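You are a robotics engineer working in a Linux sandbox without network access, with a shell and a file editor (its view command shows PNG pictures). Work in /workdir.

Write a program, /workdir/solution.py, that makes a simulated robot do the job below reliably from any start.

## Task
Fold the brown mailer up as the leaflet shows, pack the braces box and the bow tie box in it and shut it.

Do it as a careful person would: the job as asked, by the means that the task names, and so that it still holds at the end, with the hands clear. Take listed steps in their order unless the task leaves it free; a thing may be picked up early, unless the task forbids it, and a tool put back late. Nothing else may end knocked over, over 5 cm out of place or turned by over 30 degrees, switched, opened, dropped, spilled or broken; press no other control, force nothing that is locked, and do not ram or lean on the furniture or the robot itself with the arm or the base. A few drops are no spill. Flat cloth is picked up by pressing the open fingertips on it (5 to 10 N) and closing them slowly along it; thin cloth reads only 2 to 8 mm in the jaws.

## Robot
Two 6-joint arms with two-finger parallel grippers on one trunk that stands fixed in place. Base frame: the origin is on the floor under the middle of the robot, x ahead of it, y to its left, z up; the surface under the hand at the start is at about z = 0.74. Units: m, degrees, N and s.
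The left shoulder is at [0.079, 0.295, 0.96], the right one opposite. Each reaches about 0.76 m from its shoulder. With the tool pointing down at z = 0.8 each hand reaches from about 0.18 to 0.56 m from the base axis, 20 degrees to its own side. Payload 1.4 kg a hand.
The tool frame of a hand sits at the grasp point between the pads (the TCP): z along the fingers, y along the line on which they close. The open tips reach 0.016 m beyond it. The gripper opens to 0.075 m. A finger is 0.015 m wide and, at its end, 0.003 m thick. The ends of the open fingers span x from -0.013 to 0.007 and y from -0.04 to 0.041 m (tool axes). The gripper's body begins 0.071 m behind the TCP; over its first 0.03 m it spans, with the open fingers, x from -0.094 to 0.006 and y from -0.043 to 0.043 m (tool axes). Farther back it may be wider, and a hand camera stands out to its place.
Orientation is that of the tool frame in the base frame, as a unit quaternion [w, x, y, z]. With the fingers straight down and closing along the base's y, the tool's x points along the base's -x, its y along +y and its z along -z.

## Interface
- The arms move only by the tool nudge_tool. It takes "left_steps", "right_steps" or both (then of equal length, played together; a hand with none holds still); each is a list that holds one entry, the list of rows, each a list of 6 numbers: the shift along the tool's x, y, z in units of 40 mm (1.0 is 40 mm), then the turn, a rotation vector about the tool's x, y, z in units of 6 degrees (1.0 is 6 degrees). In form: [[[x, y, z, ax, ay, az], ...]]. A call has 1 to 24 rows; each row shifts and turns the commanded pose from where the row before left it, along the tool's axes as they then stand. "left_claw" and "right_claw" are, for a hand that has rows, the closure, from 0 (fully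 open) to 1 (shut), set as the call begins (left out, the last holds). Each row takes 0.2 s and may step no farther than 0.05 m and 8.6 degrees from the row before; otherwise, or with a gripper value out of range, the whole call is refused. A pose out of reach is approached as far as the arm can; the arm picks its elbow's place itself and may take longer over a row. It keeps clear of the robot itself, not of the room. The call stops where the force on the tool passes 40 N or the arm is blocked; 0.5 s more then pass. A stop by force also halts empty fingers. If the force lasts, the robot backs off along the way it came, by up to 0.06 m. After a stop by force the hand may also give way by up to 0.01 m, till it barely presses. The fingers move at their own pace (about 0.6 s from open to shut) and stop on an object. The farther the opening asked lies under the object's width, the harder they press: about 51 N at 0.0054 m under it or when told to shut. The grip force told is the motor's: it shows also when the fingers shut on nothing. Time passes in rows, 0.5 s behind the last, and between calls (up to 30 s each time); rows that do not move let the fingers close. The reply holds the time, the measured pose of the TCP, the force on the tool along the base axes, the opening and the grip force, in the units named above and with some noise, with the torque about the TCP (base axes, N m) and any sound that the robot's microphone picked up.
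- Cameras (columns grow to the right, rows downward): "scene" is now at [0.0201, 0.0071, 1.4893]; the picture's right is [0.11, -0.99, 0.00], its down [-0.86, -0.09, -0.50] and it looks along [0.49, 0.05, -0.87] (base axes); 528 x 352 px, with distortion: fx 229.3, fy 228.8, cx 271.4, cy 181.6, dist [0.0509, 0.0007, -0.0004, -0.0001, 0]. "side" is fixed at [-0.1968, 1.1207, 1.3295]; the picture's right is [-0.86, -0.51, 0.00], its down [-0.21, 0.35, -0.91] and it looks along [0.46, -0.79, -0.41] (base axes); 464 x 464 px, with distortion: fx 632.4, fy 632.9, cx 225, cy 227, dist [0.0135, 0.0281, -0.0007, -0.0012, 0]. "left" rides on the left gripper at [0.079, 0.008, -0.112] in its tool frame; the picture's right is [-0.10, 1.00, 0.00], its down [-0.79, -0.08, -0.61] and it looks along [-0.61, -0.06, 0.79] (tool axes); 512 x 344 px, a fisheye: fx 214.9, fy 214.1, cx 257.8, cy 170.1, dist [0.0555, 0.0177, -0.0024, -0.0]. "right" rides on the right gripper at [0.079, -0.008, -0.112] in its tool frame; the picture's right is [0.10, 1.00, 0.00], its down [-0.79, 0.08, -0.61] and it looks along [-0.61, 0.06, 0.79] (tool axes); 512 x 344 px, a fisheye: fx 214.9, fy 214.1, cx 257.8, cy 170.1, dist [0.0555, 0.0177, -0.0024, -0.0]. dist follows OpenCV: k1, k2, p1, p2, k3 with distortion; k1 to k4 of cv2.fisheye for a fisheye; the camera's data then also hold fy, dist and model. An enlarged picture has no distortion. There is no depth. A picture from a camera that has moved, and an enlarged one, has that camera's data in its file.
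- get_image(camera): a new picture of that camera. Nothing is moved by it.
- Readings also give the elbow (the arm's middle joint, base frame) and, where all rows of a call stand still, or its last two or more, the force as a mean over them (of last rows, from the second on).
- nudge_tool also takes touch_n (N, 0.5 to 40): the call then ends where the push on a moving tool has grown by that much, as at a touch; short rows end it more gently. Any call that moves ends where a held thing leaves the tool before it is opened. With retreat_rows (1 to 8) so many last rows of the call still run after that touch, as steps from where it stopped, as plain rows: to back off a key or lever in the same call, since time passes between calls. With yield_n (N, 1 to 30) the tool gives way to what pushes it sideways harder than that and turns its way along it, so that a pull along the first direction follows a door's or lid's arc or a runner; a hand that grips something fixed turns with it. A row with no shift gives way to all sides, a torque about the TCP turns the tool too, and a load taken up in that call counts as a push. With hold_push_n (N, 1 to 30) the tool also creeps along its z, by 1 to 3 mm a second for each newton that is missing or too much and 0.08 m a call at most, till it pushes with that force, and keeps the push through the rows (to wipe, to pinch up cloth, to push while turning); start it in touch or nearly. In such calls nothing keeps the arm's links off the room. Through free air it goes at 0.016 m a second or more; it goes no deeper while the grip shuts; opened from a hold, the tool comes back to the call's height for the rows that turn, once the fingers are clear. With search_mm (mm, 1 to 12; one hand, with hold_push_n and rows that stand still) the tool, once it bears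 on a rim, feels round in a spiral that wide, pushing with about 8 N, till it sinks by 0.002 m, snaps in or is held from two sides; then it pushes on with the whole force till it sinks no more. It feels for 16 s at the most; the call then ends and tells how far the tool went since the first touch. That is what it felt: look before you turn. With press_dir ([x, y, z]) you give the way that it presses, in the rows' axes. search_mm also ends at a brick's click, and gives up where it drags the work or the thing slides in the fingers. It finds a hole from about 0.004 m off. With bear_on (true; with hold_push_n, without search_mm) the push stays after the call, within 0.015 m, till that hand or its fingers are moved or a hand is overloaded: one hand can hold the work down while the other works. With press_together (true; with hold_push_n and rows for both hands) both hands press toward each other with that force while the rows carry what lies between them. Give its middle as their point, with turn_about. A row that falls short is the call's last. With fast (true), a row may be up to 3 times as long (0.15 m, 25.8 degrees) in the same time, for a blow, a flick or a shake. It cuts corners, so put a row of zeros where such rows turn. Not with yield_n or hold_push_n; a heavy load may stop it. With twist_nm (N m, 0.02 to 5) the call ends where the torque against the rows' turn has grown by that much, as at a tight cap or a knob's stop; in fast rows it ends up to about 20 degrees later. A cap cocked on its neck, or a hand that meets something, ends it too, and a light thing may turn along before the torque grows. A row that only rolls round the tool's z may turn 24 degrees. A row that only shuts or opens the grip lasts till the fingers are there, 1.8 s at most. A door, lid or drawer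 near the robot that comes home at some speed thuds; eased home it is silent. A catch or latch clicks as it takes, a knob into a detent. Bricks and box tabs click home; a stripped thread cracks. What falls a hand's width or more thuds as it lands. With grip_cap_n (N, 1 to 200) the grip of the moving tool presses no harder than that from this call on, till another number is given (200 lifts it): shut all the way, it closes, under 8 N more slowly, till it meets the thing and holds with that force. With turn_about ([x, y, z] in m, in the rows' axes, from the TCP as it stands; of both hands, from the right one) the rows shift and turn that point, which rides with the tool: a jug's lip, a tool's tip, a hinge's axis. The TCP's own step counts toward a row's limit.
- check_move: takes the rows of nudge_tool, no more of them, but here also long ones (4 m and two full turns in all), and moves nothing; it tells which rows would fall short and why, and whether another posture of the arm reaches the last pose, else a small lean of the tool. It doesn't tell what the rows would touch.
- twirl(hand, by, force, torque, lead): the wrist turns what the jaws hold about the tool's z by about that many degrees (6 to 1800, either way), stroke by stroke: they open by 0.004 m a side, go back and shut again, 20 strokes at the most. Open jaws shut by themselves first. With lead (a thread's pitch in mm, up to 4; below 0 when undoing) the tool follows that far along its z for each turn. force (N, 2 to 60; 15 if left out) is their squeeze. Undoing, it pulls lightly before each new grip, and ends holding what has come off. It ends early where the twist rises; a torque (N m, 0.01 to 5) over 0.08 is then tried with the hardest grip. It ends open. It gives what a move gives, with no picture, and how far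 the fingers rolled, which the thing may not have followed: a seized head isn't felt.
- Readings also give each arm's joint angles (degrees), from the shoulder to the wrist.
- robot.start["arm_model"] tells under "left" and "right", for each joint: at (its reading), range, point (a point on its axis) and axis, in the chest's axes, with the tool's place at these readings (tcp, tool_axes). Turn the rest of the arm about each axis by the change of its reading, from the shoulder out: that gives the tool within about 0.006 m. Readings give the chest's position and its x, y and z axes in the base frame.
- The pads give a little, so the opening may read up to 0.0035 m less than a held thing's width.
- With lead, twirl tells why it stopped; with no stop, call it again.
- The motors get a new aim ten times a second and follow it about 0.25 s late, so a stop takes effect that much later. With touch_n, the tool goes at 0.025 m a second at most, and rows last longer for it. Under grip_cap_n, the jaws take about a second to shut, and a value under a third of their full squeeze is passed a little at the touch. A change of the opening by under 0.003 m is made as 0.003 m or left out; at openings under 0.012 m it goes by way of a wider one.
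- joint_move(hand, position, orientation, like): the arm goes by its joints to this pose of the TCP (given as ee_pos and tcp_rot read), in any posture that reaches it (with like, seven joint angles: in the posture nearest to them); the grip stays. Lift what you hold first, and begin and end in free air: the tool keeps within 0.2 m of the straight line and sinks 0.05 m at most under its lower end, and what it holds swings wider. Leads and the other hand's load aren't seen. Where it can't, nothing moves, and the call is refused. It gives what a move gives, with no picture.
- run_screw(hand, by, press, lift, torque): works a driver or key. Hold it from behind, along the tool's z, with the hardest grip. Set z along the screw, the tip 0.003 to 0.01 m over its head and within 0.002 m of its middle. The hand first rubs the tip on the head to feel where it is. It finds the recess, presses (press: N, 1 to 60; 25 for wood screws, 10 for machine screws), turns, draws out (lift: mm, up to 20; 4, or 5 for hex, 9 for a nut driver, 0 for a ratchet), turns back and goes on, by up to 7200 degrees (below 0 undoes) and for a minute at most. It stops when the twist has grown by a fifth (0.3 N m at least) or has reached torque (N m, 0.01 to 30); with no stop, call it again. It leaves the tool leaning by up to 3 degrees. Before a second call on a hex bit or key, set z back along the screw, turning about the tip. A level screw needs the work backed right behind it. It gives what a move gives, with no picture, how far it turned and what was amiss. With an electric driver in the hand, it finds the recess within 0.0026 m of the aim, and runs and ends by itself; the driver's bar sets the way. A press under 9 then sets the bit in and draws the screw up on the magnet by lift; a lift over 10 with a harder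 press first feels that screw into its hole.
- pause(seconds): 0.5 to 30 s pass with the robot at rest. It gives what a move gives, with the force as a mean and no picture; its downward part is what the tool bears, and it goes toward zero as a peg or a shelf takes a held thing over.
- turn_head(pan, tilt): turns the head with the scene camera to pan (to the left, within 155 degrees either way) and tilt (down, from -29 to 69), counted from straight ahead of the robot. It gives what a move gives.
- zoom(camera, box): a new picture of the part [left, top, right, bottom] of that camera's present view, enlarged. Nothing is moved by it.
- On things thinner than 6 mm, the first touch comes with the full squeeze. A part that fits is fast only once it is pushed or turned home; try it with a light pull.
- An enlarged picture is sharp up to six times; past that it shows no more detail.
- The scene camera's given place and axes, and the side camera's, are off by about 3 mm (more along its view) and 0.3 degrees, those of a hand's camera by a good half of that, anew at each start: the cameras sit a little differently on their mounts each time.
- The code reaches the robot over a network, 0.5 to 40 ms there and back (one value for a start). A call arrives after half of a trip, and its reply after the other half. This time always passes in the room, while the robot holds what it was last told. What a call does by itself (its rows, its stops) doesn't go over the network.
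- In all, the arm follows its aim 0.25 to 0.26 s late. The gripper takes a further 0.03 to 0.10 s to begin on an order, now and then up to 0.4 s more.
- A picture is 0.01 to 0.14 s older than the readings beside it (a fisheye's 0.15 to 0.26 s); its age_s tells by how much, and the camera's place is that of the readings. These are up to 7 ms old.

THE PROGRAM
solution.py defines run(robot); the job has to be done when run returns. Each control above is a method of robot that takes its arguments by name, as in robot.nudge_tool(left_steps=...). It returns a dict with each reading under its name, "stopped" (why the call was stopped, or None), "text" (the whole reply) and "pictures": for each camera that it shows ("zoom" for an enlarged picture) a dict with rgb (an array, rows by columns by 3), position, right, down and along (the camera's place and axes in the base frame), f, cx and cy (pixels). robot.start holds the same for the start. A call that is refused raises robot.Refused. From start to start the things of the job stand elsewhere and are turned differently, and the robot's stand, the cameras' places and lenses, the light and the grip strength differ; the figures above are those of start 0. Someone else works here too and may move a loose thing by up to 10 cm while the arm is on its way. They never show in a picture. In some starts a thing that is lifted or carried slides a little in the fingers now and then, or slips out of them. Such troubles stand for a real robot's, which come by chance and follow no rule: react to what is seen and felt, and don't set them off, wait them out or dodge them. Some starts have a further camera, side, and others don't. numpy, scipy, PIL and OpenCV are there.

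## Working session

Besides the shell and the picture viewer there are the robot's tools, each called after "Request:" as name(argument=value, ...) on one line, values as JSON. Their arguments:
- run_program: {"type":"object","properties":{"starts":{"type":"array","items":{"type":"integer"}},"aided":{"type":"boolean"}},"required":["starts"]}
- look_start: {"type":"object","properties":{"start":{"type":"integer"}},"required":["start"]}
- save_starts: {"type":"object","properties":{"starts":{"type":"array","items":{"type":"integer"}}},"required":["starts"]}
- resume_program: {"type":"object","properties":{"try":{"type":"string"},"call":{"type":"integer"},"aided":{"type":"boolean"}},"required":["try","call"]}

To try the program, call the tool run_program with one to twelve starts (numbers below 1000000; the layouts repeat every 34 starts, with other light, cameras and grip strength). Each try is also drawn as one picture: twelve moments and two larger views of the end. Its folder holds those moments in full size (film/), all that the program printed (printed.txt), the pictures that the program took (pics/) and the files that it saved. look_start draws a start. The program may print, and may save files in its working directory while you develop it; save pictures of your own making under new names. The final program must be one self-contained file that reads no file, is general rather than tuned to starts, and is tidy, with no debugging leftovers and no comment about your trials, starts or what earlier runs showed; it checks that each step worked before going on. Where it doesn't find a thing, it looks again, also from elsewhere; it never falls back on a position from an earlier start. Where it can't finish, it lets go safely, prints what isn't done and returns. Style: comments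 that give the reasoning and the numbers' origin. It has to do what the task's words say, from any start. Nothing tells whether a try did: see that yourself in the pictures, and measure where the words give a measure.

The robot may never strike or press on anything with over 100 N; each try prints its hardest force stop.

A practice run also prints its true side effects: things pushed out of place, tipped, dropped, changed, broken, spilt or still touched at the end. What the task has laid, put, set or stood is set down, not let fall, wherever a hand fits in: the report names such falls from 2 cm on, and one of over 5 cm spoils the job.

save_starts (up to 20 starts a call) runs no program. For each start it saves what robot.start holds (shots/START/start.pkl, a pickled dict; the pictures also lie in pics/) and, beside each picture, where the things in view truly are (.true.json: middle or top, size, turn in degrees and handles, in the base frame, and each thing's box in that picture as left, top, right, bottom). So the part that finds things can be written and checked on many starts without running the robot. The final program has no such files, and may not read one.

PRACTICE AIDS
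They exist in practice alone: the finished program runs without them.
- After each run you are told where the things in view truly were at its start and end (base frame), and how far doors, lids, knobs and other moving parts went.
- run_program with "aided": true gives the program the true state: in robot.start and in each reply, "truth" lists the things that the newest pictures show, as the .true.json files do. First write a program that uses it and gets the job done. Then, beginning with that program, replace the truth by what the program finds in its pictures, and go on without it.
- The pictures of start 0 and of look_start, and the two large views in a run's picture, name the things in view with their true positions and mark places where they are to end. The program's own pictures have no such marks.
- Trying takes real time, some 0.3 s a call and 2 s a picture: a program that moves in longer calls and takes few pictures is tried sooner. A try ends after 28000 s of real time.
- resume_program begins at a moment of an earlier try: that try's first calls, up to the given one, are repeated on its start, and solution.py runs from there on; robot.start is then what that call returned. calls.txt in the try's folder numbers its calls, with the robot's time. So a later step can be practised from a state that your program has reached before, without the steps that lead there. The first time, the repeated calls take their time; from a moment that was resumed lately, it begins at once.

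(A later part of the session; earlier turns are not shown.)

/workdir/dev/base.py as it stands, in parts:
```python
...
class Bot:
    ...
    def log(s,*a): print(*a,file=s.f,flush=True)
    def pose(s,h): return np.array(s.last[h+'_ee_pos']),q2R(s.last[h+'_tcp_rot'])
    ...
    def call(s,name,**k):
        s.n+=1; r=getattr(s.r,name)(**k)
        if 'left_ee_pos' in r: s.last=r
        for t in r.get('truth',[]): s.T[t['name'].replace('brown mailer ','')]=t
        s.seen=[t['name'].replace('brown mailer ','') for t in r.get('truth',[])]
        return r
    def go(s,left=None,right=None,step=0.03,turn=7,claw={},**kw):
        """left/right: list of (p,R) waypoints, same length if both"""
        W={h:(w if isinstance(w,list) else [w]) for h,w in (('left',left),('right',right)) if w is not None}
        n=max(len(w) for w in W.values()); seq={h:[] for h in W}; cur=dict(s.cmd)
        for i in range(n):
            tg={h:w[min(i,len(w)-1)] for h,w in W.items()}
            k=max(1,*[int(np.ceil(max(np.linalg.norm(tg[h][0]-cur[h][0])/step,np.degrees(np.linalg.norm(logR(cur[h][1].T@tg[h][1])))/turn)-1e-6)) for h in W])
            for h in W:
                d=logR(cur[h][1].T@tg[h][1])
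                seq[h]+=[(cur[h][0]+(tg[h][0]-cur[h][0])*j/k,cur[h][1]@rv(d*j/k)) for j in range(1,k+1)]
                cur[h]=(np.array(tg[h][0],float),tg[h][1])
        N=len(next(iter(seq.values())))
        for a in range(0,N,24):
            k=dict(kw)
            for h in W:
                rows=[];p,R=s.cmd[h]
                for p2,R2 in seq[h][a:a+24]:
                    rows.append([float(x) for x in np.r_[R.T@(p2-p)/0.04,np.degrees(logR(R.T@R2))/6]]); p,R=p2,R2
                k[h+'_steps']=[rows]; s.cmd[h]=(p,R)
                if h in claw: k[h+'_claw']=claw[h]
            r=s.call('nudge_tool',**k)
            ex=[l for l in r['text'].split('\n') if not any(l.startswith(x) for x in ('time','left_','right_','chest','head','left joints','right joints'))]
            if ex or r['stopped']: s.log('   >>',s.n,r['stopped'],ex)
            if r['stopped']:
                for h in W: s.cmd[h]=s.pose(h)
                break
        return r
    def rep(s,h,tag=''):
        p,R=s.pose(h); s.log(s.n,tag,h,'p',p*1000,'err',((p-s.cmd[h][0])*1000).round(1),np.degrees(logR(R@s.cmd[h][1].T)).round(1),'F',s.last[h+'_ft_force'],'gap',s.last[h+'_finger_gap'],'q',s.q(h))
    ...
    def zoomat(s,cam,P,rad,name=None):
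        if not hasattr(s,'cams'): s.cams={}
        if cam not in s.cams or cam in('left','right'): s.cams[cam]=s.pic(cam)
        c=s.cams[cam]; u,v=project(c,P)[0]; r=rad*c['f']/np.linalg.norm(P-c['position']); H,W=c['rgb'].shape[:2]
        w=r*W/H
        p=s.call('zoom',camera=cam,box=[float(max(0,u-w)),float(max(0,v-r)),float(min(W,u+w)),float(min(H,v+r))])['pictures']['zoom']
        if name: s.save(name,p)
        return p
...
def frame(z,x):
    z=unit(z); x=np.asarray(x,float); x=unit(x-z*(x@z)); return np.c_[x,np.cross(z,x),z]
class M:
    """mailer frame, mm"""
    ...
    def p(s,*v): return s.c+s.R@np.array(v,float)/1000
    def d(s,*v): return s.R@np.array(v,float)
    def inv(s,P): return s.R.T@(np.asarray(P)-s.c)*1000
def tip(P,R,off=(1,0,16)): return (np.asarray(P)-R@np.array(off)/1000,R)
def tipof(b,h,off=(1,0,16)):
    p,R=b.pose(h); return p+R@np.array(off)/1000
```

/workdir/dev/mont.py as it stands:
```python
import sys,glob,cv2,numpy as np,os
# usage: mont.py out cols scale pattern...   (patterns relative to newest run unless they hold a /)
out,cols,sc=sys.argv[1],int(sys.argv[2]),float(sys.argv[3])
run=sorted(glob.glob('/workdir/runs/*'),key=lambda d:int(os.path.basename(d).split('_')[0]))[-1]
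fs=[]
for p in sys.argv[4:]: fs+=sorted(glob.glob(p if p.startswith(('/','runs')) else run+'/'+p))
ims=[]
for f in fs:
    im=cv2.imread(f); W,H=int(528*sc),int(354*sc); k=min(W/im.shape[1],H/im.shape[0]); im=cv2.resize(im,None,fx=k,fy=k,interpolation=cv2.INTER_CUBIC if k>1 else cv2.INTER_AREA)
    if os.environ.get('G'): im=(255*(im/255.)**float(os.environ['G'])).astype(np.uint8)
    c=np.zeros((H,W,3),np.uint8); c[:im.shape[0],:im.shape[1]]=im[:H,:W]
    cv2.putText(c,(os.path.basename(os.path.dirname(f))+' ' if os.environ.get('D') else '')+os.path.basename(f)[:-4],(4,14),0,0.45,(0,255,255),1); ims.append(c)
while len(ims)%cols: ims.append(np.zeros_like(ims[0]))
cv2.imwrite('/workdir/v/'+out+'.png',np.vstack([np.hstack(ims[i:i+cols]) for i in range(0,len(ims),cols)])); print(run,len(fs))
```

```bash
cd /workdir; dev/L; G=0.7 python3 dev/mont.py m 3 0.7 's??.png'
```

```text
==== 10 60 0.0
L -220 -8 [-232.2   -1.4   -1.5] [-1.2, 6.0, 12.1] [0.0, -0.0, -0.0]
L -214 -8 [-231.5   -1.6   -1.4] [-0.9, 6.8, 11.6] [0.0, -0.0, -0.0]
L -210 -8 [-231.1   -1.7   -1.1] [-1.2, 8.3, 12.5] [0.0, -0.0, -0.0]
L -207 -8 [-230.8   -1.7   -1.1] [-1.3, 8.4, 11.0] [0.0, -0.0, -0.0]
L -207 -3 [-216.5   -2.1   -0.2] [-3.4, 4.2, 3.2] [0.0, -0.0, -0.0]
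L -207 1 [-216.2   -2.     0.4] [-1.5, 2.0, -1.3] [0.0, -0.0, -0.0]
L -207 5 [-216.2   -1.7    2.8] [-0.1, 0.9, -0.4] [0.9, -0.0, -0.0]
L -207 9 [-216.1   -1.7    5.8] [0.0, 1.4, -1.2] [1.8, 0.5, 0.2]
L -206 14 [-215.4   -1.8   11.1] [0.2, 2.8, -2.5] [3.1, 1.6, 1.3]
==== 20 40 0.0
L -220 -8 [-233.1   -2.2   -2.6] [-2.0, 9.5, 15.9] [0.2, 1.2, 1.3]
L -214 -8 [-232.6   -2.7   -2.6] [-1.7, 12.1, 18.6] [0.2, 1.2, 1.3]
L -210 -8 [-232.2   -2.7   -2.8] [-1.7, 13.0, 19.0] [0.2, 1.2, 1.3]
L -207 -8 [-232.    -2.9   -2.9] [-1.0, 12.4, 19.6] [0.1, 1.2, 1.3]
L -207 -3 [-232.    -2.4   -1.7] [0.8, 11.2, 13.0] [0.1, 1.2, 1.3]
L -207 1 [-216.4   -2.1    0.7] [-1.6, 2.8, 1.8] [0.1, 1.2, 1.2]
L -207 5 [-216.2   -2.1    1.5] [0.5, 2.2, -0.8] [0.1, 1.2, 1.2]
L -207 9 [-215.9   -2.1    5.1] [3.4, 1.4, -1.5] [1.7, 1.2, 1.2]
L -206 14 [-215.6   -2.2   10.5] [-2.1, 2.9, -1.7] [3.6, 2.0, 1.7]
==== 30 30 0.0
L -220 -8 [-232.7   -1.7   -3.5] [-2.3, 13.7, 17.7] [0.1, 1.1, 1.2]
L -214 -8 [-232.    -2.2   -3.6] [-2.5, 18.4, 21.3] [0.1, 1.1, 1.2]
L -210 -8 [-231.4   -2.5   -3.7] [-1.8, 18.8, 23.2] [0.1, 1.1, 1.2]
L -207 -8 [-231.    -2.8   -4. ] [-1.7, 20.1, 26.9] [0.1, 1.1, 1.2]
   >> 47 stopped in row 2 (left hand): the force on the tool passed its limit at 40 N (the readings are from after the stop); the commanded pose is now the measured one ['stops so far: 1, the hardest at 40 N', 'stopped i
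L -207 -3 [-232.6   -0.8   -1.9] [0.3, 2.1, 4.9] [0.1, 1.1, 1.2]
   >> 48 None ['stops so far: 1, the hardest at 40 N']
L -207 1 [-215.7   -2.3   -2.1] [-0.6, 6.3, 6.6] [0.0, 0.6, 0.7]
   >> 49 None ['stops so far: 1, the hardest at 40 N']
L -207 5 [-215.1   -2.2   -1.2] [2.6, 5.6, 1.3] [0.0, 0.6, 0.7]
   >> 51 None ['stops so far: 1, the hardest at 40 N']
L -207 9 [-215.3   -2.7    1.8] [2.2, 2.1, -1.3] [1.1, 0.6, 0.6]
   >> 52 None ['stops so far: 1, the hardest at 40 N']
L -206 14 [-214.5   -3.1    6.3] [0.1, 4.7, -1.0] [2.7, 1.3, 1.0]
   >> 54 None ['stops so far: 1, the hardest at 40 N']
   >> 55 None ['stops so far: 1, the hardest at 40 N']
   >> 56 None ['stops so far: 1, the hardest at 40 N']
   >> 57 None ['stops so far: 1, the hardest at 40 N']
==== 0 0 0.0
   >> 58 None ['stops so far: 1, the hardest at 40 N']
L -220 -8 [-230.5   -4.    -1.6] [-1.7, 5.3, 12.7] [0.2, 1.2, 1.0]
   >> 59 None ['stops so far: 1, the hardest at 40 N']
L -214 -8 [-229.9   -4.2   -1.6] [-1.5, 7.2, 13.9] [0.2, 1.2, 1.0]
   >> 60 None ['stops so far: 1, the hardest at 40 N']
L -210 -8 [-229.6   -4.2   -1.5] [-0.9, 7.8, 13.8] [0.2, 1.2, 1.0]
   >> 61 None ['stops so far: 1, the hardest at 40 N']
L -207 -8 [-229.4   -4.1   -1.2] [-0.7, 8.7, 13.3] [0.2, 1.2, 1.0]
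   >> 63 None ['stops so far: 1, the hardest at 40 N']
L -207 -3 [-226.9   -4.4   -0.4] [3.3, 4.6, 7.6] [0.2, 1.2, 1.0]
   >> 64 None ['stops so far: 1, the hardest at 40 N']
L -207 1 [-219.1   -5.1    0.5] [-0.8, 2.5, 0.8] [0.2, 1.2, 1.0]
   >> 65 None ['stops so far: 1, the hardest at 40 N']
L -207 5 [-218.7   -4.7    1.3] [1.0, 3.0, -1.3] [0.3, 1.2, 1.0]
   >> 67 None ['stops so far: 1, the hardest at 40 N']
L -207 9 [-218.7   -4.7    5.4] [-0.8, 2.8, -1.4] [1.9, 1.5, 1.3]
   >> 68 None ['stops so far: 1, the hardest at 40 N']
L -206 14 [-218.1   -4.5   10. ] [-0.1, 3.5, -2.3] [2.8, 2.7, 2.5]
   >> 70 None ['stops so far: 1, the hardest at 40 N']
   >> 71 None ['stops so far: 1, the hardest at 40 N']
   >> 72 None ['stops so far: 1, the hardest at 40 N']
   >> 73 None ['stops so far: 1, the hardest at 40 N']
==== 15 0 0.0
   >> 74 None ['stops so far: 1, the hardest at 40 N']
L -220 -8 [-230.6   -2.7   -3.7] [-0.6, 9.8, 18.3] [0.0, 0.9, 1.0]
   >> 75 None ['stops so far: 1, the hardest at 40 N']
L -214 -8 [-230.4   -2.8   -3.5] [-1.1, 11.4, 20.8] [0.0, 0.9, 1.0]
   >> 76 None ['stops so far: 1, the hardest at 40 N']
L -210 -8 [-230.1   -3.    -3.5] [0.0, 12.7, 21.4] [0.0, 0.9, 1.0]
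   >> 77 None ['stops so far: 1, the hardest at 40 N']
L -207 -8 [-229.8   -3.1   -3.4] [-0.5, 13.1, 21.0] [0.0, 0.9, 1.0]
   >> 79 None ['stops so far: 1, the hardest at 40 N']
L -207 -3 [-229.3   -2.6   -2.4] [0.3, 12.0, 13.3] [0.0, 0.9, 1.0]
   >> 80 None ['stops so far: 1, the hardest at 40 N']
L -207 1 [-217.3   -3.1   -1. ] [-1.3, 3.3, 2.2] [0.0, 0.8, 0.8]
   >> 81 None ['stops so far: 1, the hardest at 40 N']
L -207 5 [-217.3   -2.7   -0.6] [1.4, 2.4, -1.6] [0.0, 0.5, 0.6]
   >> 83 None ['stops so far: 1, the hardest at 40 N']
L -207 9 [-217.    -2.9    2.3] [0.0, 3.4, -0.7] [1.2, 0.6, 0.6]
   >> 84 None ['stops so far: 1, the hardest at 40 N']
L -206 14 [-216.6   -3.1    7.3] [0.7, 4.3, -1.8] [2.9, 1.4, 1.1]
   >> 86 None ['stops so far: 1, the hardest at 40 N']
/workdir/runs/008_start2 15
```

View /workdir/v/m.png

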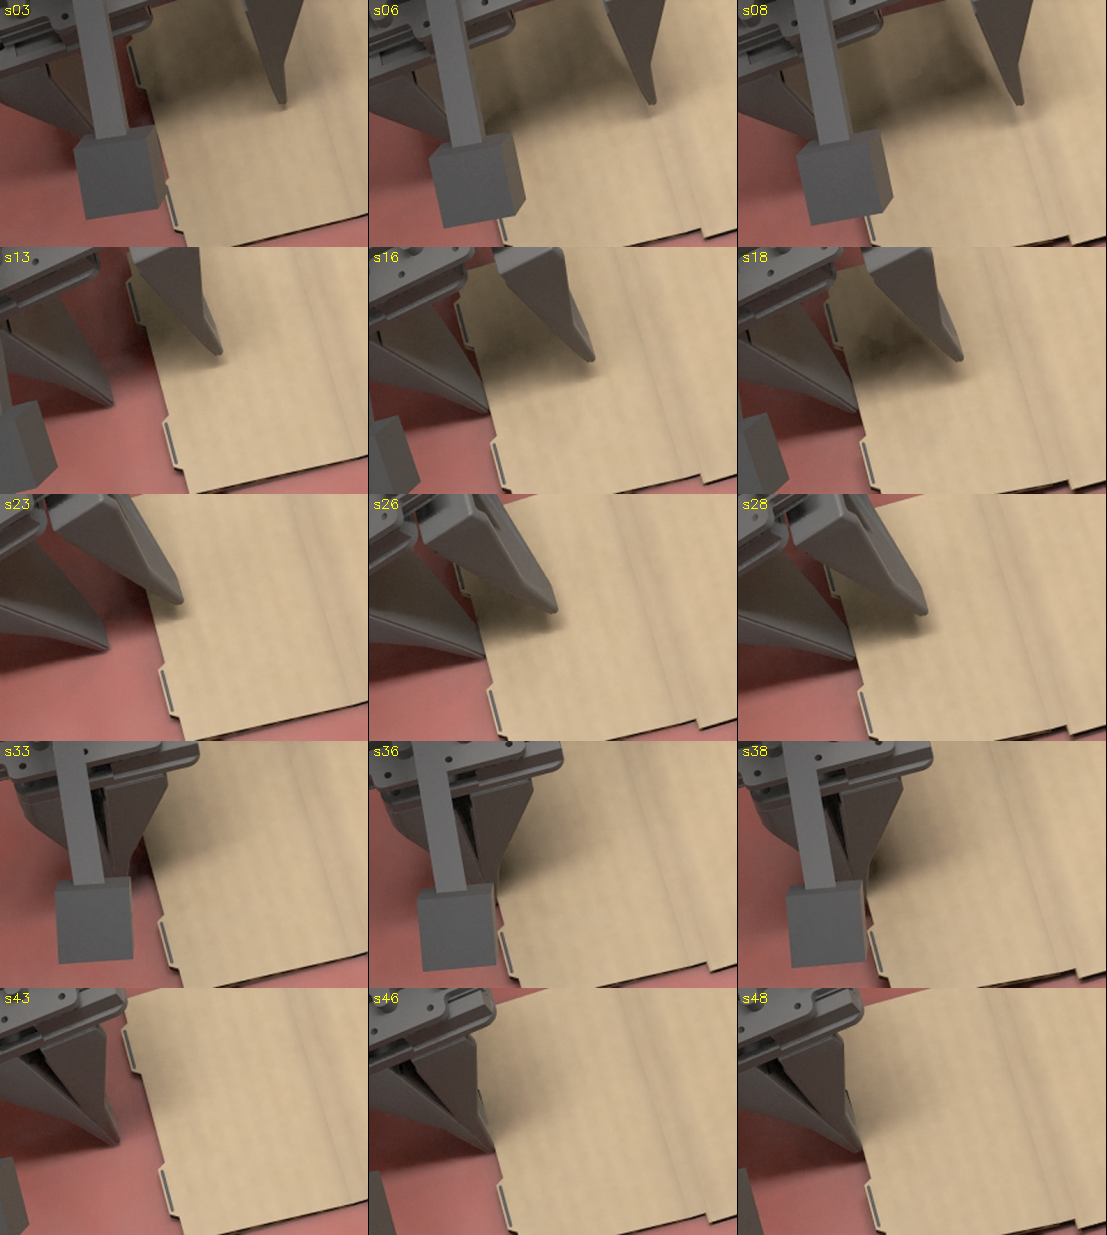

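```bash
cd /workdir/dev; sed -i "s/('time','left_','right_','chest','head','left joints','right joints')/('time','left_','right_','chest','head','left joints','right joints','stops so far')/" base.py
cat > /workdir/solution.py <<'EOF'
import sys; sys.path.insert(0,'/workdir/dev')
from base import *
def run(robot):
    b=Bot(robot); m=M((0.448,-0.141),-81.6)
    b.call('turn_head',pan=-10,tilt=60)
    RR=frame(m.d(-0.45,0,-1),m.d(0,-1,0))
    b.go(right=tip(m.p(45,25,80),RR),claw={'right':1})
    b.go(right=[tip(m.p(45,25,10),RR)]*2)
    b.go(right=[tip(m.p(45,25,-12),RR)]*2,step=0.005)
    b.zoomat('scene',m.p(0,0,20),0.22)
    A=lambda:[b.T[n]['now'] for n in ('front wall',)]+[b.T['brown mailer']['tilt'],m.inv(b.T['brown mailer']['centre']).round(0)]
    RL=frame(m.d(0.2,0.15,-1),m.d(-1,0,0)); off=(1,0,16)
    X=-45
    b.go(left=tip(m.p(X,-130,60),RL,off),claw={'left':1}); b.rep('left')
    b.go(left=[tip(m.p(X,-130,10),RL,off)]*2)
    b.go(left=[tip(m.p(X,-130,-2),RL,off)]*2,step=0.005)
    def arc(a,r): return m.p(X,-56.5-r*np.cos(np.radians(a)),r*np.sin(np.radians(a)))
    def step(a,r):
        b.go(left=[tip(arc(a,r),RL,off)]*2,step=0.005); b.log('L',a,r,m.inv(tipof(b,'left',off)).round(1),b.last['left_ft_force'],A())
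    for a,r in ((-2,62),(-2,56),(5,56),(12,56),(20,56),(30,55),(40,54),(50,52),(60,52),(50,56),(35,60),(20,64),(10,75)): step(a,r)
    b.zoomat('scene',m.p(0,-50,20),0.12,'s0')
    b.call('pause',seconds=10); b.log('paused',A())
    for k,top in enumerate((90,110,130,150)):
        for a in range(20,top+1,15): step(a,50)
        step(top,50)
        b.zoomat('scene',m.p(0,-50,20),0.12,f's{k+1}a')
        for a in range(top-15,15,-15): step(a,50)
        b.zoomat('scene',m.p(0,-50,20),0.12,f's{k+1}b')
        b.call('pause',seconds=10); b.log('paused',A())
EOF
```

```text
(no output)
```

Request:
run_program(starts=[2], aided=true)

```text
start 2: the program ran to its end; ended at 158 s after 94 calls; force stops 0; side effects: wj mailer is still touched; picture: runs/009_start2/film.png
truly, at the start (base frame, m): brown mailer middle [0.448, -0.141, 0.741], turned -82.0 degrees; braces box middle [0.497, -0.549, 0.749], turned -20.0 degrees; brown mailer inside top [0.452, -0.141, 0.743], turned -82.0 degrees; bow tie box middle [0.565, 0.263, 0.749], turned -151.0 degrees; brown mailer right inner wall middle [0.476, -0.33, 0.741], turned to 0.0 degrees (shut 90.0, open 0.0); brown mailer right front ear middle [0.38, -0.268, 0.741], turned to -0.0 degrees (shut 90.0, open 0.0); brown mailer right wall top middle [0.471, -0.298, 0.741], turned to 0.0 degrees (shut 90.0, open 0.0); brown mailer left inner wall middle [0.42, 0.048, 0.741], turned to 0.0 degrees (shut 90.0, open 0.0); brown mailer right outer wall middle [0.466, -0.264, 0.741], turned to -0.0 degrees (shut 90.0, open 0.0)
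truly, at the end (base frame, m): brown mailer middle [0.447, -0.138, 0.741], turned -82.0 degrees; braces box middle [0.497, -0.549, 0.749], turned -20.0 degrees; brown mailer inside top [0.451, -0.138, 0.743], turned -82.0 degrees; bow tie box middle [0.565, 0.263, 0.749], turned -151.0 degrees; brown mailer front wall middle [0.361, -0.151, 0.742], turned to 0.1 degrees (shut 90.0, open 0.0); brown mailer left front ear middle [0.346, -0.037, 0.742], turned to -0.0 degrees (shut 90.0, open 0.0); brown mailer right outer wall middle [0.465, -0.261, 0.742], turned to 0.0 degrees (shut 90.0, open 0.0); brown mailer back wall middle [0.533, -0.126, 0.741], turned to 0.0 degrees (shut 90.0, open 0.0); brown mailer right back ear middle [0.549, -0.24, 0.742], turned to 0.0 degrees (shut 90.0, open 0.0); brown mailer right wall top middle [0.47, -0.295, 0.742], turned to -0.0 degrees (shut 90.0, open 0.0); brown mailer right front ear middle [0.379, -0.265, 0.742], turned to -0.0 degrees (shut 90.0, open 0.0); brown mailer left outer wall middle [0.429, -0.016, 0.742], turned to 0.0 degrees (shut 90.0, open 0.0); brown mailer right inner wall middle [0.475, -0.328, 0.742], turned to -0.0 degrees (shut 90.0, open 0.0); brown mailer left wall top middle [0.424, 0.018, 0.742], turned to -0.0 degrees (shut 90.0, open 0.0); brown mailer lid middle [0.618, -0.113, 0.742], turned to -0.0 degrees (shut 90.0, open 0.0); brown mailer right lid wing middle [0.634, -0.217, 0.741], turned to 0.0 degrees (shut 90.0, open 0.0)
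truly, parts that move: brown mailer right inner wall turns from 90 (shut) to 0 (open) degrees: 0 at the start, 0 to 0 on the way, -0 at the end; brown mailer right front ear turns from 90 (shut) to 0 (open) degrees: -0 at the start, -0 to -0 on the way, -0 at the end; brown mailer right wall top turns from 90 (shut) to 0 (open) degrees: 0 at the start, 0 to 0 on the way, -0 at the end; brown mailer left inner wall turns from 90 (shut) to 0 (open) degrees: 0 at the start, 0 to 0 on the way, -0 at the end; brown mailer right outer wall turns from 90 (shut) to 0 (open) degrees: -0 at the start, -0 to -0 on the way, 0 at the end; brown mailer back wall turns from 90 (shut) to 0 (open) degrees: -0 at the start, -0 to -0 on the way, 0 at the end; brown mailer right back ear turns from 90 (shut) to 0 (open) degrees: 0 at the start, 0 to 0 on the way, 0 at the end; brown mailer front wall turns from 90 (shut) to 0 (open) degrees: 0 at the start, 0 to 0.2 on the way, 0.1 at the end
```

```bash
cd /workdir; dev/L; G=0.7 python3 dev/mont.py m 3 0.8 's?*.png'
```

```text
7  left p [ 308.6 -114.8  818. ] err [-1.6 -1.1  2.3] [-0.3 -0.   0.3] F [-2.4, 4.4, 0.0] gap 0.0 q [ 62.3  50.5  68.9  47.   94.1 -20.3]
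L -2 62 [ -46.1 -130.1    4. ] [-5.2, -0.6, 12.6] [0.0, 0, array([0., 0., 1.])]
L -2 56 [ -46.1 -129.5    3.5] [-7.5, 1.9, 13.0] [0.0, 0, array([0., 0., 1.])]
L 5 56 [ -47.3 -117.9    6.1] [-1.0, 0.8, 0.7] [0.0, 0, array([0., 0., 1.])]
L 12 56 [ -46.5 -117.3    8.9] [-2.1, 0.1, -0.9] [0.2, 0, array([0., 0., 1.])]
L 20 56 [ -44.3 -112.    16.7] [0.0, -1.6, -1.8] [0.2, 0, array([0., 0., 1.])]
L 30 55 [ -45.1 -106.5   25.1] [0.3, 0.1, -2.6] [0.2, 0, array([0., 0., 1.])]
L 40 54 [ -44.3 -100.1   32.4] [-0.5, -0.6, -0.6] [0.2, 0, array([0., 0., 1.])]
L 50 52 [-44.9 -91.6  39.3] [-1.9, 2.2, -0.2] [0.2, 0, array([0., 0., 1.])]
L 60 52 [-43.7 -83.6  45.9] [-2.4, 2.7, -0.1] [0.2, 0, array([0., 0., 1.])]
L 50 56 [-47.  -93.9  40.9] [1.7, -2.1, -1.3] [0.2, 0, array([0., 0., 1.])]
L 35 60 [ -45.6 -106.7   33.1] [2.0, -2.8, -0.6] [0.2, 0, array([0., 0., 1.])]
L 20 64 [ -45.3 -117.6   22.3] [0.3, -1.6, 0.0] [0.2, 0, array([0., 0., 1.])]
L 10 75 [ -46.2 -131.5   11.9] [1.1, -2.5, -0.2] [0.2, 0, array([0., 0., 1.])]
paused [0.2, 0, array([0., 0., 1.])]
L 20 50 [ -43.9 -103.8   18. ] [-2.4, 2.4, 0.5] [0.2, 0, array([0., 0., 1.])]
L 35 50 [-45.5 -98.7  26. ] [-0.2, -0.2, -1.1] [0.2, 0, array([0., 0., 1.])]
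L 50 50 [-44.6 -89.   37. ] [-1.5, 1.6, -0.5] [0.2, 0, array([0., 0., 1.])]
L 65 50 [-44.1 -78.   46.8] [-2.9, 3.5, 0.2] [0.2, 0, array([0., 0., 1.])]
L 80 50 [-44.3 -65.1  51.2] [-2.3, 3.9, 0.1] [0.2, 0, array([-1.,  0.,  1.])]
L 90 50 [-44.5 -56.6  51.4] [-0.3, -0.4, 1.7] [0.2, 0, array([-1.,  0.,  1.])]
L 75 50 [-47.  -70.6  46.4] [1.1, -2.5, -0.4] [0.2, 0, array([-1.,  0.,  1.])]
L 60 50 [-46.2 -83.2  41.9] [3.2, -3.7, -0.4] [0.2, 0, array([-1.,  0.,  1.])]
L 45 50 [-45.7 -93.6  34.5] [2.1, -2.3, -1.0] [0.2, 0, array([-1.,  0.,  1.])]
L 30 50 [ -46.2 -101.1   24.3] [0.9, -2.4, -0.1] [0.2, 0, array([-1.,  0.,  1.])]
paused [0.2, 0, array([-1.,  0.,  1.])]
L 20 50 [ -45.1 -104.8   18.7] [-0.1, -0.7, 1.3] [0.2, 0, array([-1.,  0.,  1.])]
L 35 50 [-44.7 -99.2  25.9] [-1.0, -0.2, -1.2] [0.2, 0, array([-1.,  0.,  1.])]
L 50 50 [-44.7 -90.   36.8] [-2.1, 3.4, 0.1] [0.2, 0, array([-1.,  0.,  1.])]
L 65 50 [-44.4 -77.9  46.3] [-2.9, 2.8, 0.0] [0.2, 0, array([-1.,  0.,  1.])]
L 80 50 [-44.4 -65.1  50.3] [-2.1, 2.4, 0.8] [0.2, 0, array([-1.,  0.,  1.])]
L 95 50 [-44.4 -51.3  50.9] [-3.5, 2.8, -0.1] [0.2, 0, array([-1.,  0.,  1.])]
L 110 50 [-44.9 -39.2  48.9] [-3.2, 3.2, 0.2] [0.2, 0, array([-1.,  0.,  1.])]
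L 110 50 [-44.9 -39.2  48.9] [-2.5, 4.0, 0.7] [0.2, 0, array([-1.,  0.,  1.])]
L 95 50 [-46.9 -53.2  48.2] [4.5, -5.3, 0.2] [0.2, 0, array([-1.,  0.,  1.])]
L 80 50 [-47.2 -65.8  47.6] [2.3, -4.6, -0.9] [0.2, 0, array([-1.,  0.,  1.])]
L 65 50 [-46.8 -79.2  43.2] [2.6, -4.3, -0.7] [0.2, 0, array([-1.,  0.,  1.])]
L 50 50 [-46.2 -90.8  36.4] [2.6, -3.3, -0.6] [0.2, 0, array([-1.,  0.,  1.])]
L 35 50 [-45.6 -98.3  28.4] [1.2, -2.2, 0.2] [0.2, 0, array([-1.,  0.,  1.])]
L 20 50 [ -45.7 -104.9   17.8] [1.6, -1.2, 0.7] [0.2, 0, array([-1.,  0.,  1.])]
paused [0.1, 0, array([-1.,  0.,  1.])]
L 20 50 [ -46.1 -105.    17.3] [0.1, -0.6, -0.4] [0.1, 0, array([-1.,  0.,  1.])]
L 35 50 [-45.  -99.4  26.2] [-0.3, -0.5, -1.3] [0.1, 0, array([-1.,  0.,  1.])]
L 50 50 [-44.9 -89.5  36.8] [-0.5, 0.5, -1.1] [0.1, 0, array([-1.,  0.,  1.])]
L 65 50 [-44.3 -78.3  46.2] [-2.2, 2.9, 0.4] [0.1, 0, array([-1.,  0.,  1.])]
L 80 50 [-44.6 -65.1  51. ] [-3.6, 3.1, 0.3] [0.1, 0, array([-2.,  0.,  1.])]
L 95 50 [-44.7 -51.8  51.4] [-1.0, 2.3, 0.4] [0.1, 0, array([-2.,  0.,  1.])]
L 110 50 [-44.9 -39.2  48.4] [-0.5, 0.3, -0.5] [0.1, 0, array([-2.,  0.,  1.])]
L 125 50 [-45.  -27.5  43.1] [-3.9, 3.6, -0.2] [0.1, 0, array([-2.,  0.,  1.])]
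L 130 50 [-44.3 -24.5  40. ] [-2.2, 3.7, 0.0] [0.1, 0, array([-2.,  0.,  1.])]
L 115 50 [-47.4 -36.3  43.5] [2.9, -3.7, 0.2] [0.1, 0, array([-2.,  0.,  1.])]
L 100 50 [-46.6 -49.3  48.2] [4.4, -4.3, -0.6] [0.1, 0, array([-2., -1.,  1.])]
L 85 50 [-45.8 -63.   47.8] [2.8, -3.7, -0.4] [0.1, 0, array([-2., -1.,  1.])]
L 70 50 [-45.8 -74.6  45.6] [3.0, -6.0, -0.8] [0.1, 0, array([-2., -1.,  1.])]
L 55 50 [-46.4 -86.8  38.9] [2.0, -4.1, 0.1] [0.1, 0, array([-2., -1.,  1.])]
L 40 50 [-46.5 -96.4  30.6] [2.6, -3.6, -0.7] [0.1, 0, array([-2., -1.,  1.])]
L 25 50 [ -45.7 -103.2   21.9] [0.9, -1.9, 0.4] [0.1, 0, array([-2., -1.,  1.])]
paused [0.1, 0, array([-2., -1.,  1.])]
L 20 50 [ -45.  -104.4   18.8] [-0.6, -0.2, 1.5] [0.1, 0, array([-2., -1.,  1.])]
L 35 50 [-44.8 -98.8  27.1] [-1.0, -1.0, -0.8] [0.1, 0, array([-2., -1.,  1.])]
L 50 50 [-44.2 -89.5  38.6] [1.4, -4.3, -0.9] [0.1, 0, array([-2., -1.,  1.])]
L 65 50 [-44.3 -77.2  46.7] [-0.6, 1.1, -0.2] [0.1, 0, array([-2., -1.,  1.])]
L 80 50 [-44.8 -65.5  50.7] [-3.6, 3.9, 1.0] [0.1, 0, array([-2., -1.,  1.])]
L 95 50 [-44.6 -51.6  51.3] [-1.7, 3.4, 0.2] [0.1, 0, array([-2., -1.,  1.])]
L 110 50 [-44.6 -39.2  49.5] [-3.4, 3.5, 0.2] [0.1, 0, array([-2., -1.,  1.])]
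L 125 50 [-44.6 -27.4  43.1] [-3.2, 4.2, 0.5] [0.1, 0, array([-2., -1.,  1.])]
L 140 50 [-45.1 -17.7  34.2] [-2.8, 3.9, 1.0] [0.1, 0, array([-2., -1.,  1.])]
L 150 50 [-45.3 -13.   27.5] [-2.3, 3.7, 0.4] [0.1, 0, array([-2., -1.,  1.])]
L 135 50 [-47.8 -20.6  34.2] [2.3, -4.0, -1.1] [0.1, 0, array([-2., -1.,  1.])]
L 120 50 [-47.4 -32.7  42.3] [2.3, -3.4, -1.2] [0.1, 0, array([-2., -1.,  1.])]
L 105 50 [-46.4 -44.5  46.9] [2.5, -2.9, 0.0] [0.1, 0, array([-2., -1.,  1.])]
L 90 50 [-47.1 -57.5  48.5] [3.9, -3.6, 0.0] [0.1, 0, array([-2., -1.,  1.])]
L 75 50 [-47.4 -71.4  46.8] [2.6, -4.5, -0.1] [0.1, 0, array([-2., -1.,  1.])]
L 60 50 [-48.1 -83.   41.7] [-0.4, 1.5, -0.5] [0.1, 0, array([-2., -1.,  1.])]
L 45 50 [-47.4 -93.4  34.5] [-0.1, -1.1, -0.8] [0.1, 0, array([-2., -1.,  1.])]
L 30 50 [ -47.4 -101.3   24.8] [0.5, 1.8, 0.4] [0.1, 0, array([-2., -1.,  1.])]
paused [0.1, 0, array([-3., -1.,  1.])]
/workdir/runs/009_start2 9
```

View /workdir/v/m.png

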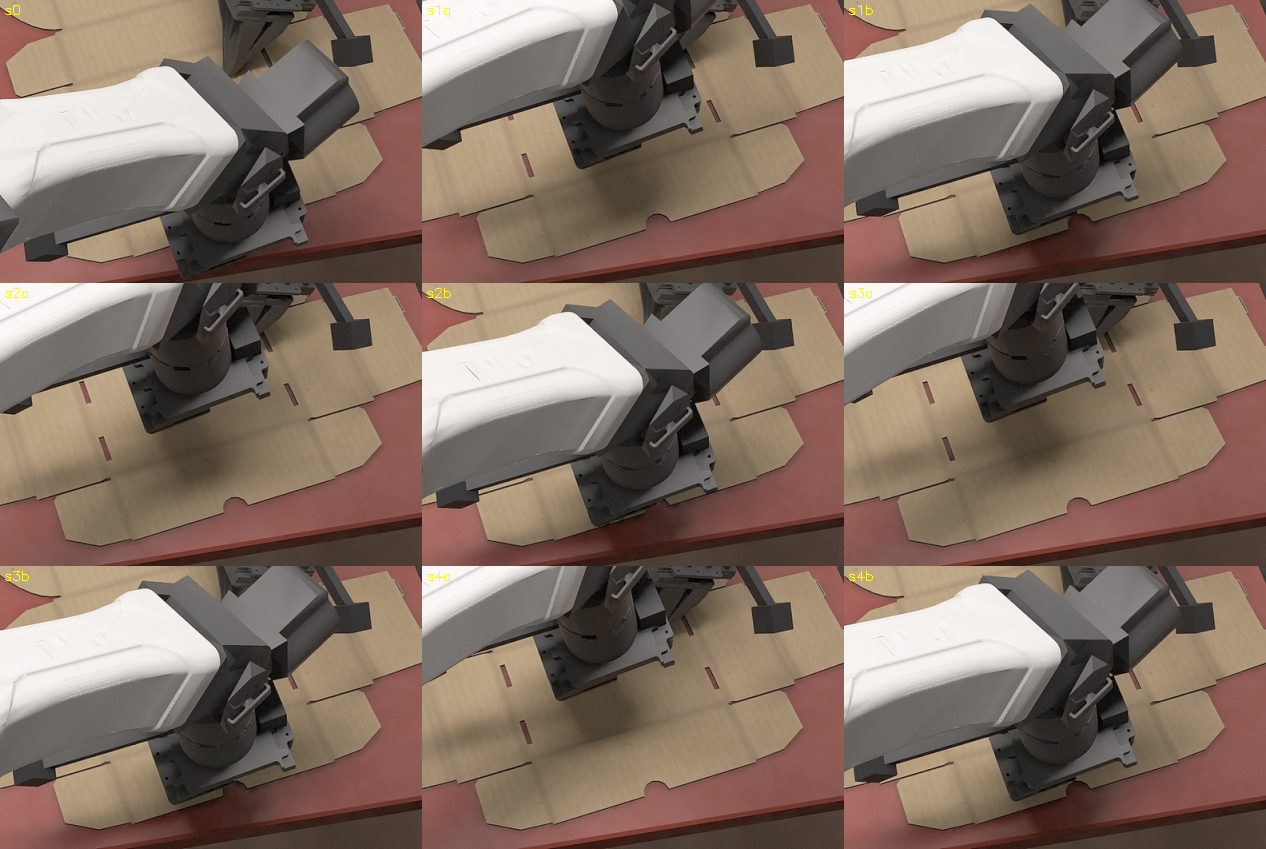

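```bash
cd /workdir/dev; cat >> base.py <<'EOF'
def touch(b,h,P,R,off=(1,0,16),z_from=0.012,lag=0.002):
    """lower the tip over P till it lags; returns the contact height (reading)"""
    z=P[2]+z_from
    b.go(**{h:[tip(np.r_[P[:2],z+0.004],R,off),tip(np.r_[P[:2],z],R,off)]})
    prev=tipof(b,h,off)[2]; e0=prev-z
    for i in range(16):
        z-=0.002
        b.go(**{h:tip(np.r_[P[:2],z],R,off)})
        now=tipof(b,h,off)[2]
        if now-z-e0>lag and b.last[h+'_ft_force'][2]>2.5: break
    return now+0.0005
def ang(b,*names): return [round(b.T[n]['now']) if n in b.T else None for n in names]
EOF
cat > /workdir/solution.py <<'EOF'
import sys; sys.path.insert(0,'/workdir/dev')
from base import *
def run(robot):
    b=Bot(robot); m=M((0.448,-0.141),-81.6)
    b.call('turn_head',pan=-10,tilt=60)
    RR=frame(m.d(-0.45,0,-1),m.d(0,-1,0))
    b.go(right=tip(m.p(45,25,80),RR),claw={'right':1})
    b.go(right=[tip(m.p(45,25,10),RR)]*2)
    b.go(right=[tip(m.p(45,25,-12),RR)]*2,step=0.005)
    b.zoomat('scene',m.p(0,0,20),0.22)
    A=lambda:ang(b,'front wall','left front ear')+[b.T['brown mailer']['tilt']]
    RL=frame(m.d(0.1,0.2,-1),m.d(-1,0,0)); off=(1,0,16)
    X=-45
    b.go(left=tip(m.p(X,-128,60),RL,off),claw={'left':1})
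    z0=touch(b,'left',m.p(X,-128,0),RL)-0.74; b.log('z0',z0)
    def arc(a,r): return m.p(X,-56.5-r*np.cos(np.radians(a)),r*np.sin(np.radians(a))+z0*1000)
    def step(a,r,v=False):
        b.go(left=[tip(arc(a,r),RL,off)]*2,step=0.005)
        if v: b.log('L',a,r,m.inv(tipof(b,'left',off)).round(1),b.last['left_ft_force'],A())
        return A()[0]
    for a,r in ((0,70),(0,62),(0,56),(0,52),(6,52),(12,52),(20,52),(30,52),(40,52),(50,50),(60,50),(50,56),(35,60),(20,64),(10,75)): step(a,r,True)
    b.call('pause',seconds=10); b.log('paused',A())
    if A()[0]<5: return
    for k,top in enumerate((90,110,130,150)):
        b.log([(a,step(a,50)) for a in list(range(20,top,15))+[top]])
        b.zoomat('scene',m.p(0,-50,20),0.12,f's{k+1}a')
        b.log([(a,step(a,50)) for a in range(top-15,15,-15)])
        b.zoomat('scene',m.p(0,-50,20),0.12,f's{k+1}b')
        b.call('pause',seconds=10); b.log('paused',A())
EOF
```

```text
(no output)
```

Request:
run_program(starts=[2], aided=true)

```text
start 2: the program ran to its end; ended at 46 s after 30 calls; force stops 0; side effects: wj mailer is still touched; picture: runs/010_start2/film.png
truly, at the start (base frame, m): brown mailer middle [0.448, -0.141, 0.741], turned -82.0 degrees; braces box middle [0.497, -0.549, 0.749], turned -20.0 degrees; brown mailer inside top [0.452, -0.141, 0.743], turned -82.0 degrees; bow tie box middle [0.565, 0.263, 0.749], turned -151.0 degrees; brown mailer right inner wall middle [0.476, -0.33, 0.741], turned to 0.0 degrees (shut 90.0, open 0.0); brown mailer right front ear middle [0.38, -0.268, 0.741], turned to -0.0 degrees (shut 90.0, open 0.0); brown mailer right wall top middle [0.471, -0.298, 0.741], turned to 0.0 degrees (shut 90.0, open 0.0); brown mailer left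 inner wall middle [0.42, 0.048, 0.741], turned to 0.0 degrees (shut 90.0, open 0.0); brown mailer right outer wall middle [0.466, -0.264, 0.741], turned to -0.0 degrees (shut 90.0, open 0.0)
truly, at the end (base frame, m): brown mailer middle [0.448, -0.14, 0.741], turned -82.0 degrees; braces box middle [0.497, -0.549, 0.749], turned -20.0 degrees; brown mailer inside top [0.452, -0.14, 0.743], turned -82.0 degrees; bow tie box middle [0.565, 0.263, 0.749], turned -151.0 degrees; brown mailer front wall middle [0.362, -0.153, 0.742], turned to 1.1 degrees (shut 90.0, open 0.0); brown mailer right outer wall middle [0.466, -0.263, 0.741], turned to 0.0 degrees (shut 90.0, open 0.0); brown mailer back wall middle [0.534, -0.128, 0.741], turned to 0.0 degrees (shut 90.0, open 0.0); brown mailer left front ear middle [0.347, -0.039, 0.742], turned to -0.0 degrees (shut 90.0, open 0.0); brown mailer right back ear middle [0.549, -0.242, 0.742], turned to 0.0 degrees (shut 90.0, open 0.0); brown mailer right wall top middle [0.471, -0.297, 0.742], turned to -0.0 degrees (shut 90.0, open 0.0); brown mailer right front ear middle [0.38, -0.266, 0.742], turned to 0.0 degrees (shut 90.0, open 0.0); brown mailer right inner wall middle [0.475, -0.33, 0.742], turned to -0.0 degrees (shut 90.0, open 0.0); brown mailer left outer wall middle [0.43, -0.018, 0.742], turned to 0.0 degrees (shut 90.0, open 0.0); brown mailer lid middle [0.619, -0.116, 0.742], turned to -0.0 degrees (shut 90.0, open 0.0); brown mailer right lid wing middle [0.634, -0.219, 0.741], turned to 0.0 degrees (shut 90.0, open 0.0); brown mailer left wall top middle [0.425, 0.016, 0.742], turned to -0.0 degrees (shut 90.0, open 0.0)
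truly, parts that move: brown mailer right inner wall turns from 90 (shut) to 0 (open) degrees: 0 at the start, 0 to 0 on the way, -0 at the end; brown mailer right front ear turns from 90 (shut) to 0 (open) degrees: -0 at the start, -0 to -0 on the way, 0 at the end; brown mailer right wall top turns from 90 (shut) to 0 (open) degrees: 0 at the start, 0 to 0 on the way, -0 at the end; brown mailer left inner wall turns from 90 (shut) to 0 (open) degrees: 0 at the start, 0 to 0 on the way, 0 at the end; brown mailer right outer wall turns from 90 (shut) to 0 (open) degrees: -0 at the start, -0 to -0 on the way, 0 at the end; brown mailer back wall turns from 90 (shut) to 0 (open) degrees: -0 at the start, -0 to -0 on the way, 0 at the end; brown mailer right back ear turns from 90 (shut) to 0 (open) degrees: 0 at the start, 0 to 0 on the way, 0 at the end; brown mailer front wall turns from 90 (shut) to 0 (open) degrees: 0 at the start, 0 to 1.2 on the way, 1.1 at the end
```

```bash
cd /workdir; dev/L; G=0.7 python3 dev/mont.py m 4 0.6 's?*.png'
```

```text
z0 0.005468488768481716
L 0 70 [ -45.1 -129.6    5.9] [-3.0, 1.6, 1.5] [0, 0, 0]
L 0 62 [ -44.5 -121.2    5.9] [-3.1, 4.1, 0.3] [0, 0, 0]
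L 0 56 [ -44.6 -117.8    5.9] [0.0, -3.7, 3.5] [0, 0, 0]
L 0 52 [ -44.8 -117.2    5.7] [-4.7, 2.2, 2.6] [0, 0, 0]
L 6 52 [ -44.9 -117.     7.5] [-3.8, 1.7, -0.7] [1, 0, 0]
L 12 52 [ -47.6 -112.2   12.2] [-0.8, 0.2, -1.1] [1, 0, 0]
L 20 52 [ -45.2 -108.4   19.1] [0.6, 0.2, -1.1] [1, 0, 0]
L 30 52 [ -44.8 -103.8   28.6] [-0.5, -0.1, -0.9] [1, 0, 0]
L 40 52 [-44.4 -98.7  36.7] [0.2, -0.5, -0.6] [1, 0, 0]
L 50 50 [-44.2 -89.9  43.8] [-2.6, 3.8, 0.1] [1, 0, 0]
L 60 50 [-44.4 -82.7  48.4] [-2.9, 4.6, 0.7] [1, 0, 0]
L 50 56 [-46.  -93.6  45.7] [2.8, -4.6, -0.4] [1, 0, 0]
L 35 60 [ -46.1 -107.    38.1] [2.0, -3.6, -0.8] [1, 0, 0]
L 20 64 [ -45.  -118.1   26.5] [0.9, -1.0, 0.7] [1, 0, 0]
L 10 75 [ -46.2 -131.9   15.9] [1.5, -3.4, -0.3] [1, 0, 0]
paused [1, 0, 0]Traceback (most recent call last):
  File "/workdir/dev/mont.py", line 14, in <module>
    cv2.imwrite('/workdir/v/'+out+'.png',np.vstack([np.hstack(ims[i:i+cols]) for i in range(0,len(ims),cols)])); print(run,len(fs))
                                         ~~~~~~~~~^^^^^^^^^^^^^^^^^^^^^^^^^^^^^^^^^^^^^^^^^^^^^^^^^^^^^^^^^^^^
    return _nx.concatenate(arrs, 0, dtype=dtype, casting=casting)
           ~~~~~~~~~~~~~~~^^^^^^^^^^^^^^^^^^^^^^^^^^^^^^^^^^^^^^^
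ValueError: need at least one array to concatenate
```

```bash
cd /workdir/dev; python3 - <<'EOF'
s=open('base.py').read()
s=s.replace("""            if r['stopped']:
                for h in W: s.cmd[h]=s.pose(h)
""","""            s.hist.append((dict(s.cmd),{k:v for k,v in r.items() if k.startswith(('left_','right_'))})); pickle.dump((s.r.start.get('arm_model'),s.hist),open('hist.pkl','wb'))
            if r['stopped']:
                for h in W: s.cmd[h]=s.pose(h)
""").replace("s.T={}\n","s.T={}; s.hist=[]\n")
open('base.py','w').write(s)
s=open('/workdir/solution.py').read()
s=s.replace("((0,70),(0,62),(0,56),(0,52),(6,52),(12,52),(20,52),(30,52),(40,52),(50,50),(60,50),(50,56)","((0,70),(0,62),(0,56),(0,48),(0,42),(6,42),(12,42),(20,42),(30,42),(40,44),(50,46),(60,48),(50,56)")
open('/workdir/solution.py','w').write(s)
EOF
```

```text
(no output)
```

Request:
run_program(starts=[2], aided=true)

```text
start 2: the program ran to its end; ended at 47 s after 31 calls; force stops 0; side effects: wj mailer is still touched; picture: runs/011_start2/film.png
truly, at the start (base frame, m): brown mailer middle [0.448, -0.141, 0.741], turned -82.0 degrees; braces box middle [0.497, -0.549, 0.749], turned -20.0 degrees; brown mailer inside top [0.452, -0.141, 0.743], turned -82.0 degrees; bow tie box middle [0.565, 0.263, 0.749], turned -151.0 degrees; brown mailer right inner wall middle [0.476, -0.33, 0.741], turned to 0.0 degrees (shut 90.0, open 0.0); brown mailer right front ear middle [0.38, -0.268, 0.741], turned to -0.0 degrees (shut 90.0, open 0.0); brown mailer right wall top middle [0.471, -0.298, 0.741], turned to 0.0 degrees (shut 90.0, open 0.0); brown mailer left inner wall middle [0.42, 0.048, 0.741], turned to 0.0 degrees (shut 90.0, open 0.0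); brown mailer right outer wall middle [0.466, -0.264, 0.741], turned to -0.0 degrees (shut 90.0, open 0.0)
truly, at the end (base frame, m): brown mailer middle [0.45, -0.139, 0.741], turned -83.0 degrees; braces box middle [0.497, -0.549, 0.749], turned -20.0 degrees; brown mailer inside top [0.454, -0.139, 0.743], turned -83.0 degrees; bow tie box middle [0.565, 0.263, 0.749], turned -151.0 degrees; brown mailer front wall middle [0.364, -0.15, 0.742], turned to -0.0 degrees (shut 90.0, open 0.0); brown mailer right outer wall middle [0.465, -0.262, 0.741], turned to 0.0 degrees (shut 90.0, open 0.0); brown mailer back wall middle [0.536, -0.128, 0.741], turned to 0.0 degrees (shut 90.0, open 0.0); brown mailer left front ear middle [0.35, -0.036, 0.742], turned to -0.0 degrees (shut 90.0, open 0.0); brown mailer right back ear middle [0.549, -0.242, 0.742], turned to 0.0 degrees (shut 90.0, open 0.0); brown mailer right wall top middle [0.469, -0.296, 0.742], turned to -0.0 degrees (shut 90.0, open 0.0); brown mailer right front ear middle [0.379, -0.264, 0.742], turned to 0.0 degrees (shut 90.0, open 0.0); brown mailer right inner wall middle [0.473, -0.329, 0.742], turned to -0.0 degrees (shut 90.0, open 0.0); brown mailer lid middle [0.621, -0.118, 0.742], turned to -0.0 degrees (shut 90.0, open 0.0); brown mailer right lid wing middle [0.634, -0.221, 0.742], turned to 0.0 degrees (shut 90.0, open 0.0); brown mailer left outer wall middle [0.434, -0.016, 0.742], turned to 0.1 degrees (shut 90.0, open 0.0); brown mailer left wall top middle [0.43, 0.018, 0.742], turned to -0.0 degrees (shut 90.0, open 0.0)
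truly, parts that move: brown mailer right inner wall turns from 90 (shut) to 0 (open) degrees: 0 at the start, 0 to 0 on the way, -0 at the end; brown mailer right front ear turns from 90 (shut) to 0 (open) degrees: -0 at the start, -0 to -0 on the way, 0 at the end; brown mailer right wall top turns from 90 (shut) to 0 (open) degrees: 0 at the start, 0 to 0 on the way, -0 at the end; brown mailer left inner wall turns from 90 (shut) to 0 (open) degrees: 0 at the start, 0 to 0 on the way, 0 at the end; brown mailer right outer wall turns from 90 (shut) to 0 (open) degrees: -0 at the start, -0 to -0 on the way, 0 at the end; brown mailer back wall turns from 90 (shut) to 0 (open) degrees: -0 at the start, -0 to -0 on the way, 0 at the end; brown mailer right back ear turns from 90 (shut) to 0 (open) degrees: 0 at the start, 0 to 0 on the way, 0 at the end; brown mailer front wall turns from 90 (shut) to 0 (open) degrees: 0 at the start, 0 to 0 on the way, -0 at the end
```

```bash
cd /workdir; dev/L; G=0.7 python3 dev/mont.py m 4 0.6 's?*.png'
```

```text
z0 0.005763410606122621
L 0 70 [ -45.2 -128.9    6.2] [-1.7, 2.0, 0.1] [0, 0, 0]
L 0 62 [ -44.8 -120.6    6.2] [-0.9, 2.7, 1.2] [0, 0, 0]
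L 0 56 [ -44.6 -117.6    5.8] [-3.1, 2.4, 0.7] [0, 0, 0]
L 0 48 [ -44.8 -117.     5.7] [-3.2, -3.2, 3.3] [0, 0, 0]
L 0 42 [ -46.5 -114.     5.3] [-5.8, 3.0, 2.1] [0, 0, 0]
L 6 42 [ -46.7 -113.5    7.9] [-5.1, 3.2, 0.0] [0, 0, 0]
L 12 42 [ -47.5 -102.4   11.1] [0.0, 1.4, -0.4] [0, 0, 0]
L 20 42 [-44.8 -99.3  16.6] [-0.2, -0.7, -1.0] [0, 0, 0]
L 30 42 [-44.2 -95.5  24.2] [-0.3, 0.6, -0.6] [0, 0, 0]
L 40 44 [-44.7 -93.   30.4] [-0.9, 0.2, -1.4] [0, 0, 0]
L 50 46 [-45.  -88.5  37.5] [0.2, -0.2, -0.9] [0, 0, 0]
L 60 48 [-43.8 -82.8  47.1] [-2.2, 2.1, 0.1] [0, 0, 0]
L 50 56 [-46.6 -93.9  45.9] [0.0, -0.2, -0.8] [0, 0, 0]
L 35 60 [ -46.8 -107.9   37.4] [3.1, -3.6, -0.6] [0, 0, 0]
L 20 64 [ -46.2 -118.1   25.7] [0.5, 0.4, -0.6] [0, 0, 0]
L 10 75 [ -46.5 -131.9   16. ] [0.6, -2.4, -1.1] [0, 0, 0]
paused [0, 0, 0]Traceback (most recent call last):
  File "/workdir/dev/mont.py", line 14, in <module>
    cv2.imwrite('/workdir/v/'+out+'.png',np.vstack([np.hstack(ims[i:i+cols]) for i in range(0,len(ims),cols)])); print(run,len(fs))
                                         ~~~~~~~~~^^^^^^^^^^^^^^^^^^^^^^^^^^^^^^^^^^^^^^^^^^^^^^^^^^^^^^^^^^^^
    return _nx.concatenate(arrs, 0, dtype=dtype, casting=casting)
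           ~~~~~~~~~~~~~~~^^^^^^^^^^^^^^^^^^^^^^^^^^^^^^^^^^^^^^^
ValueError: need at least one array to concatenate
```

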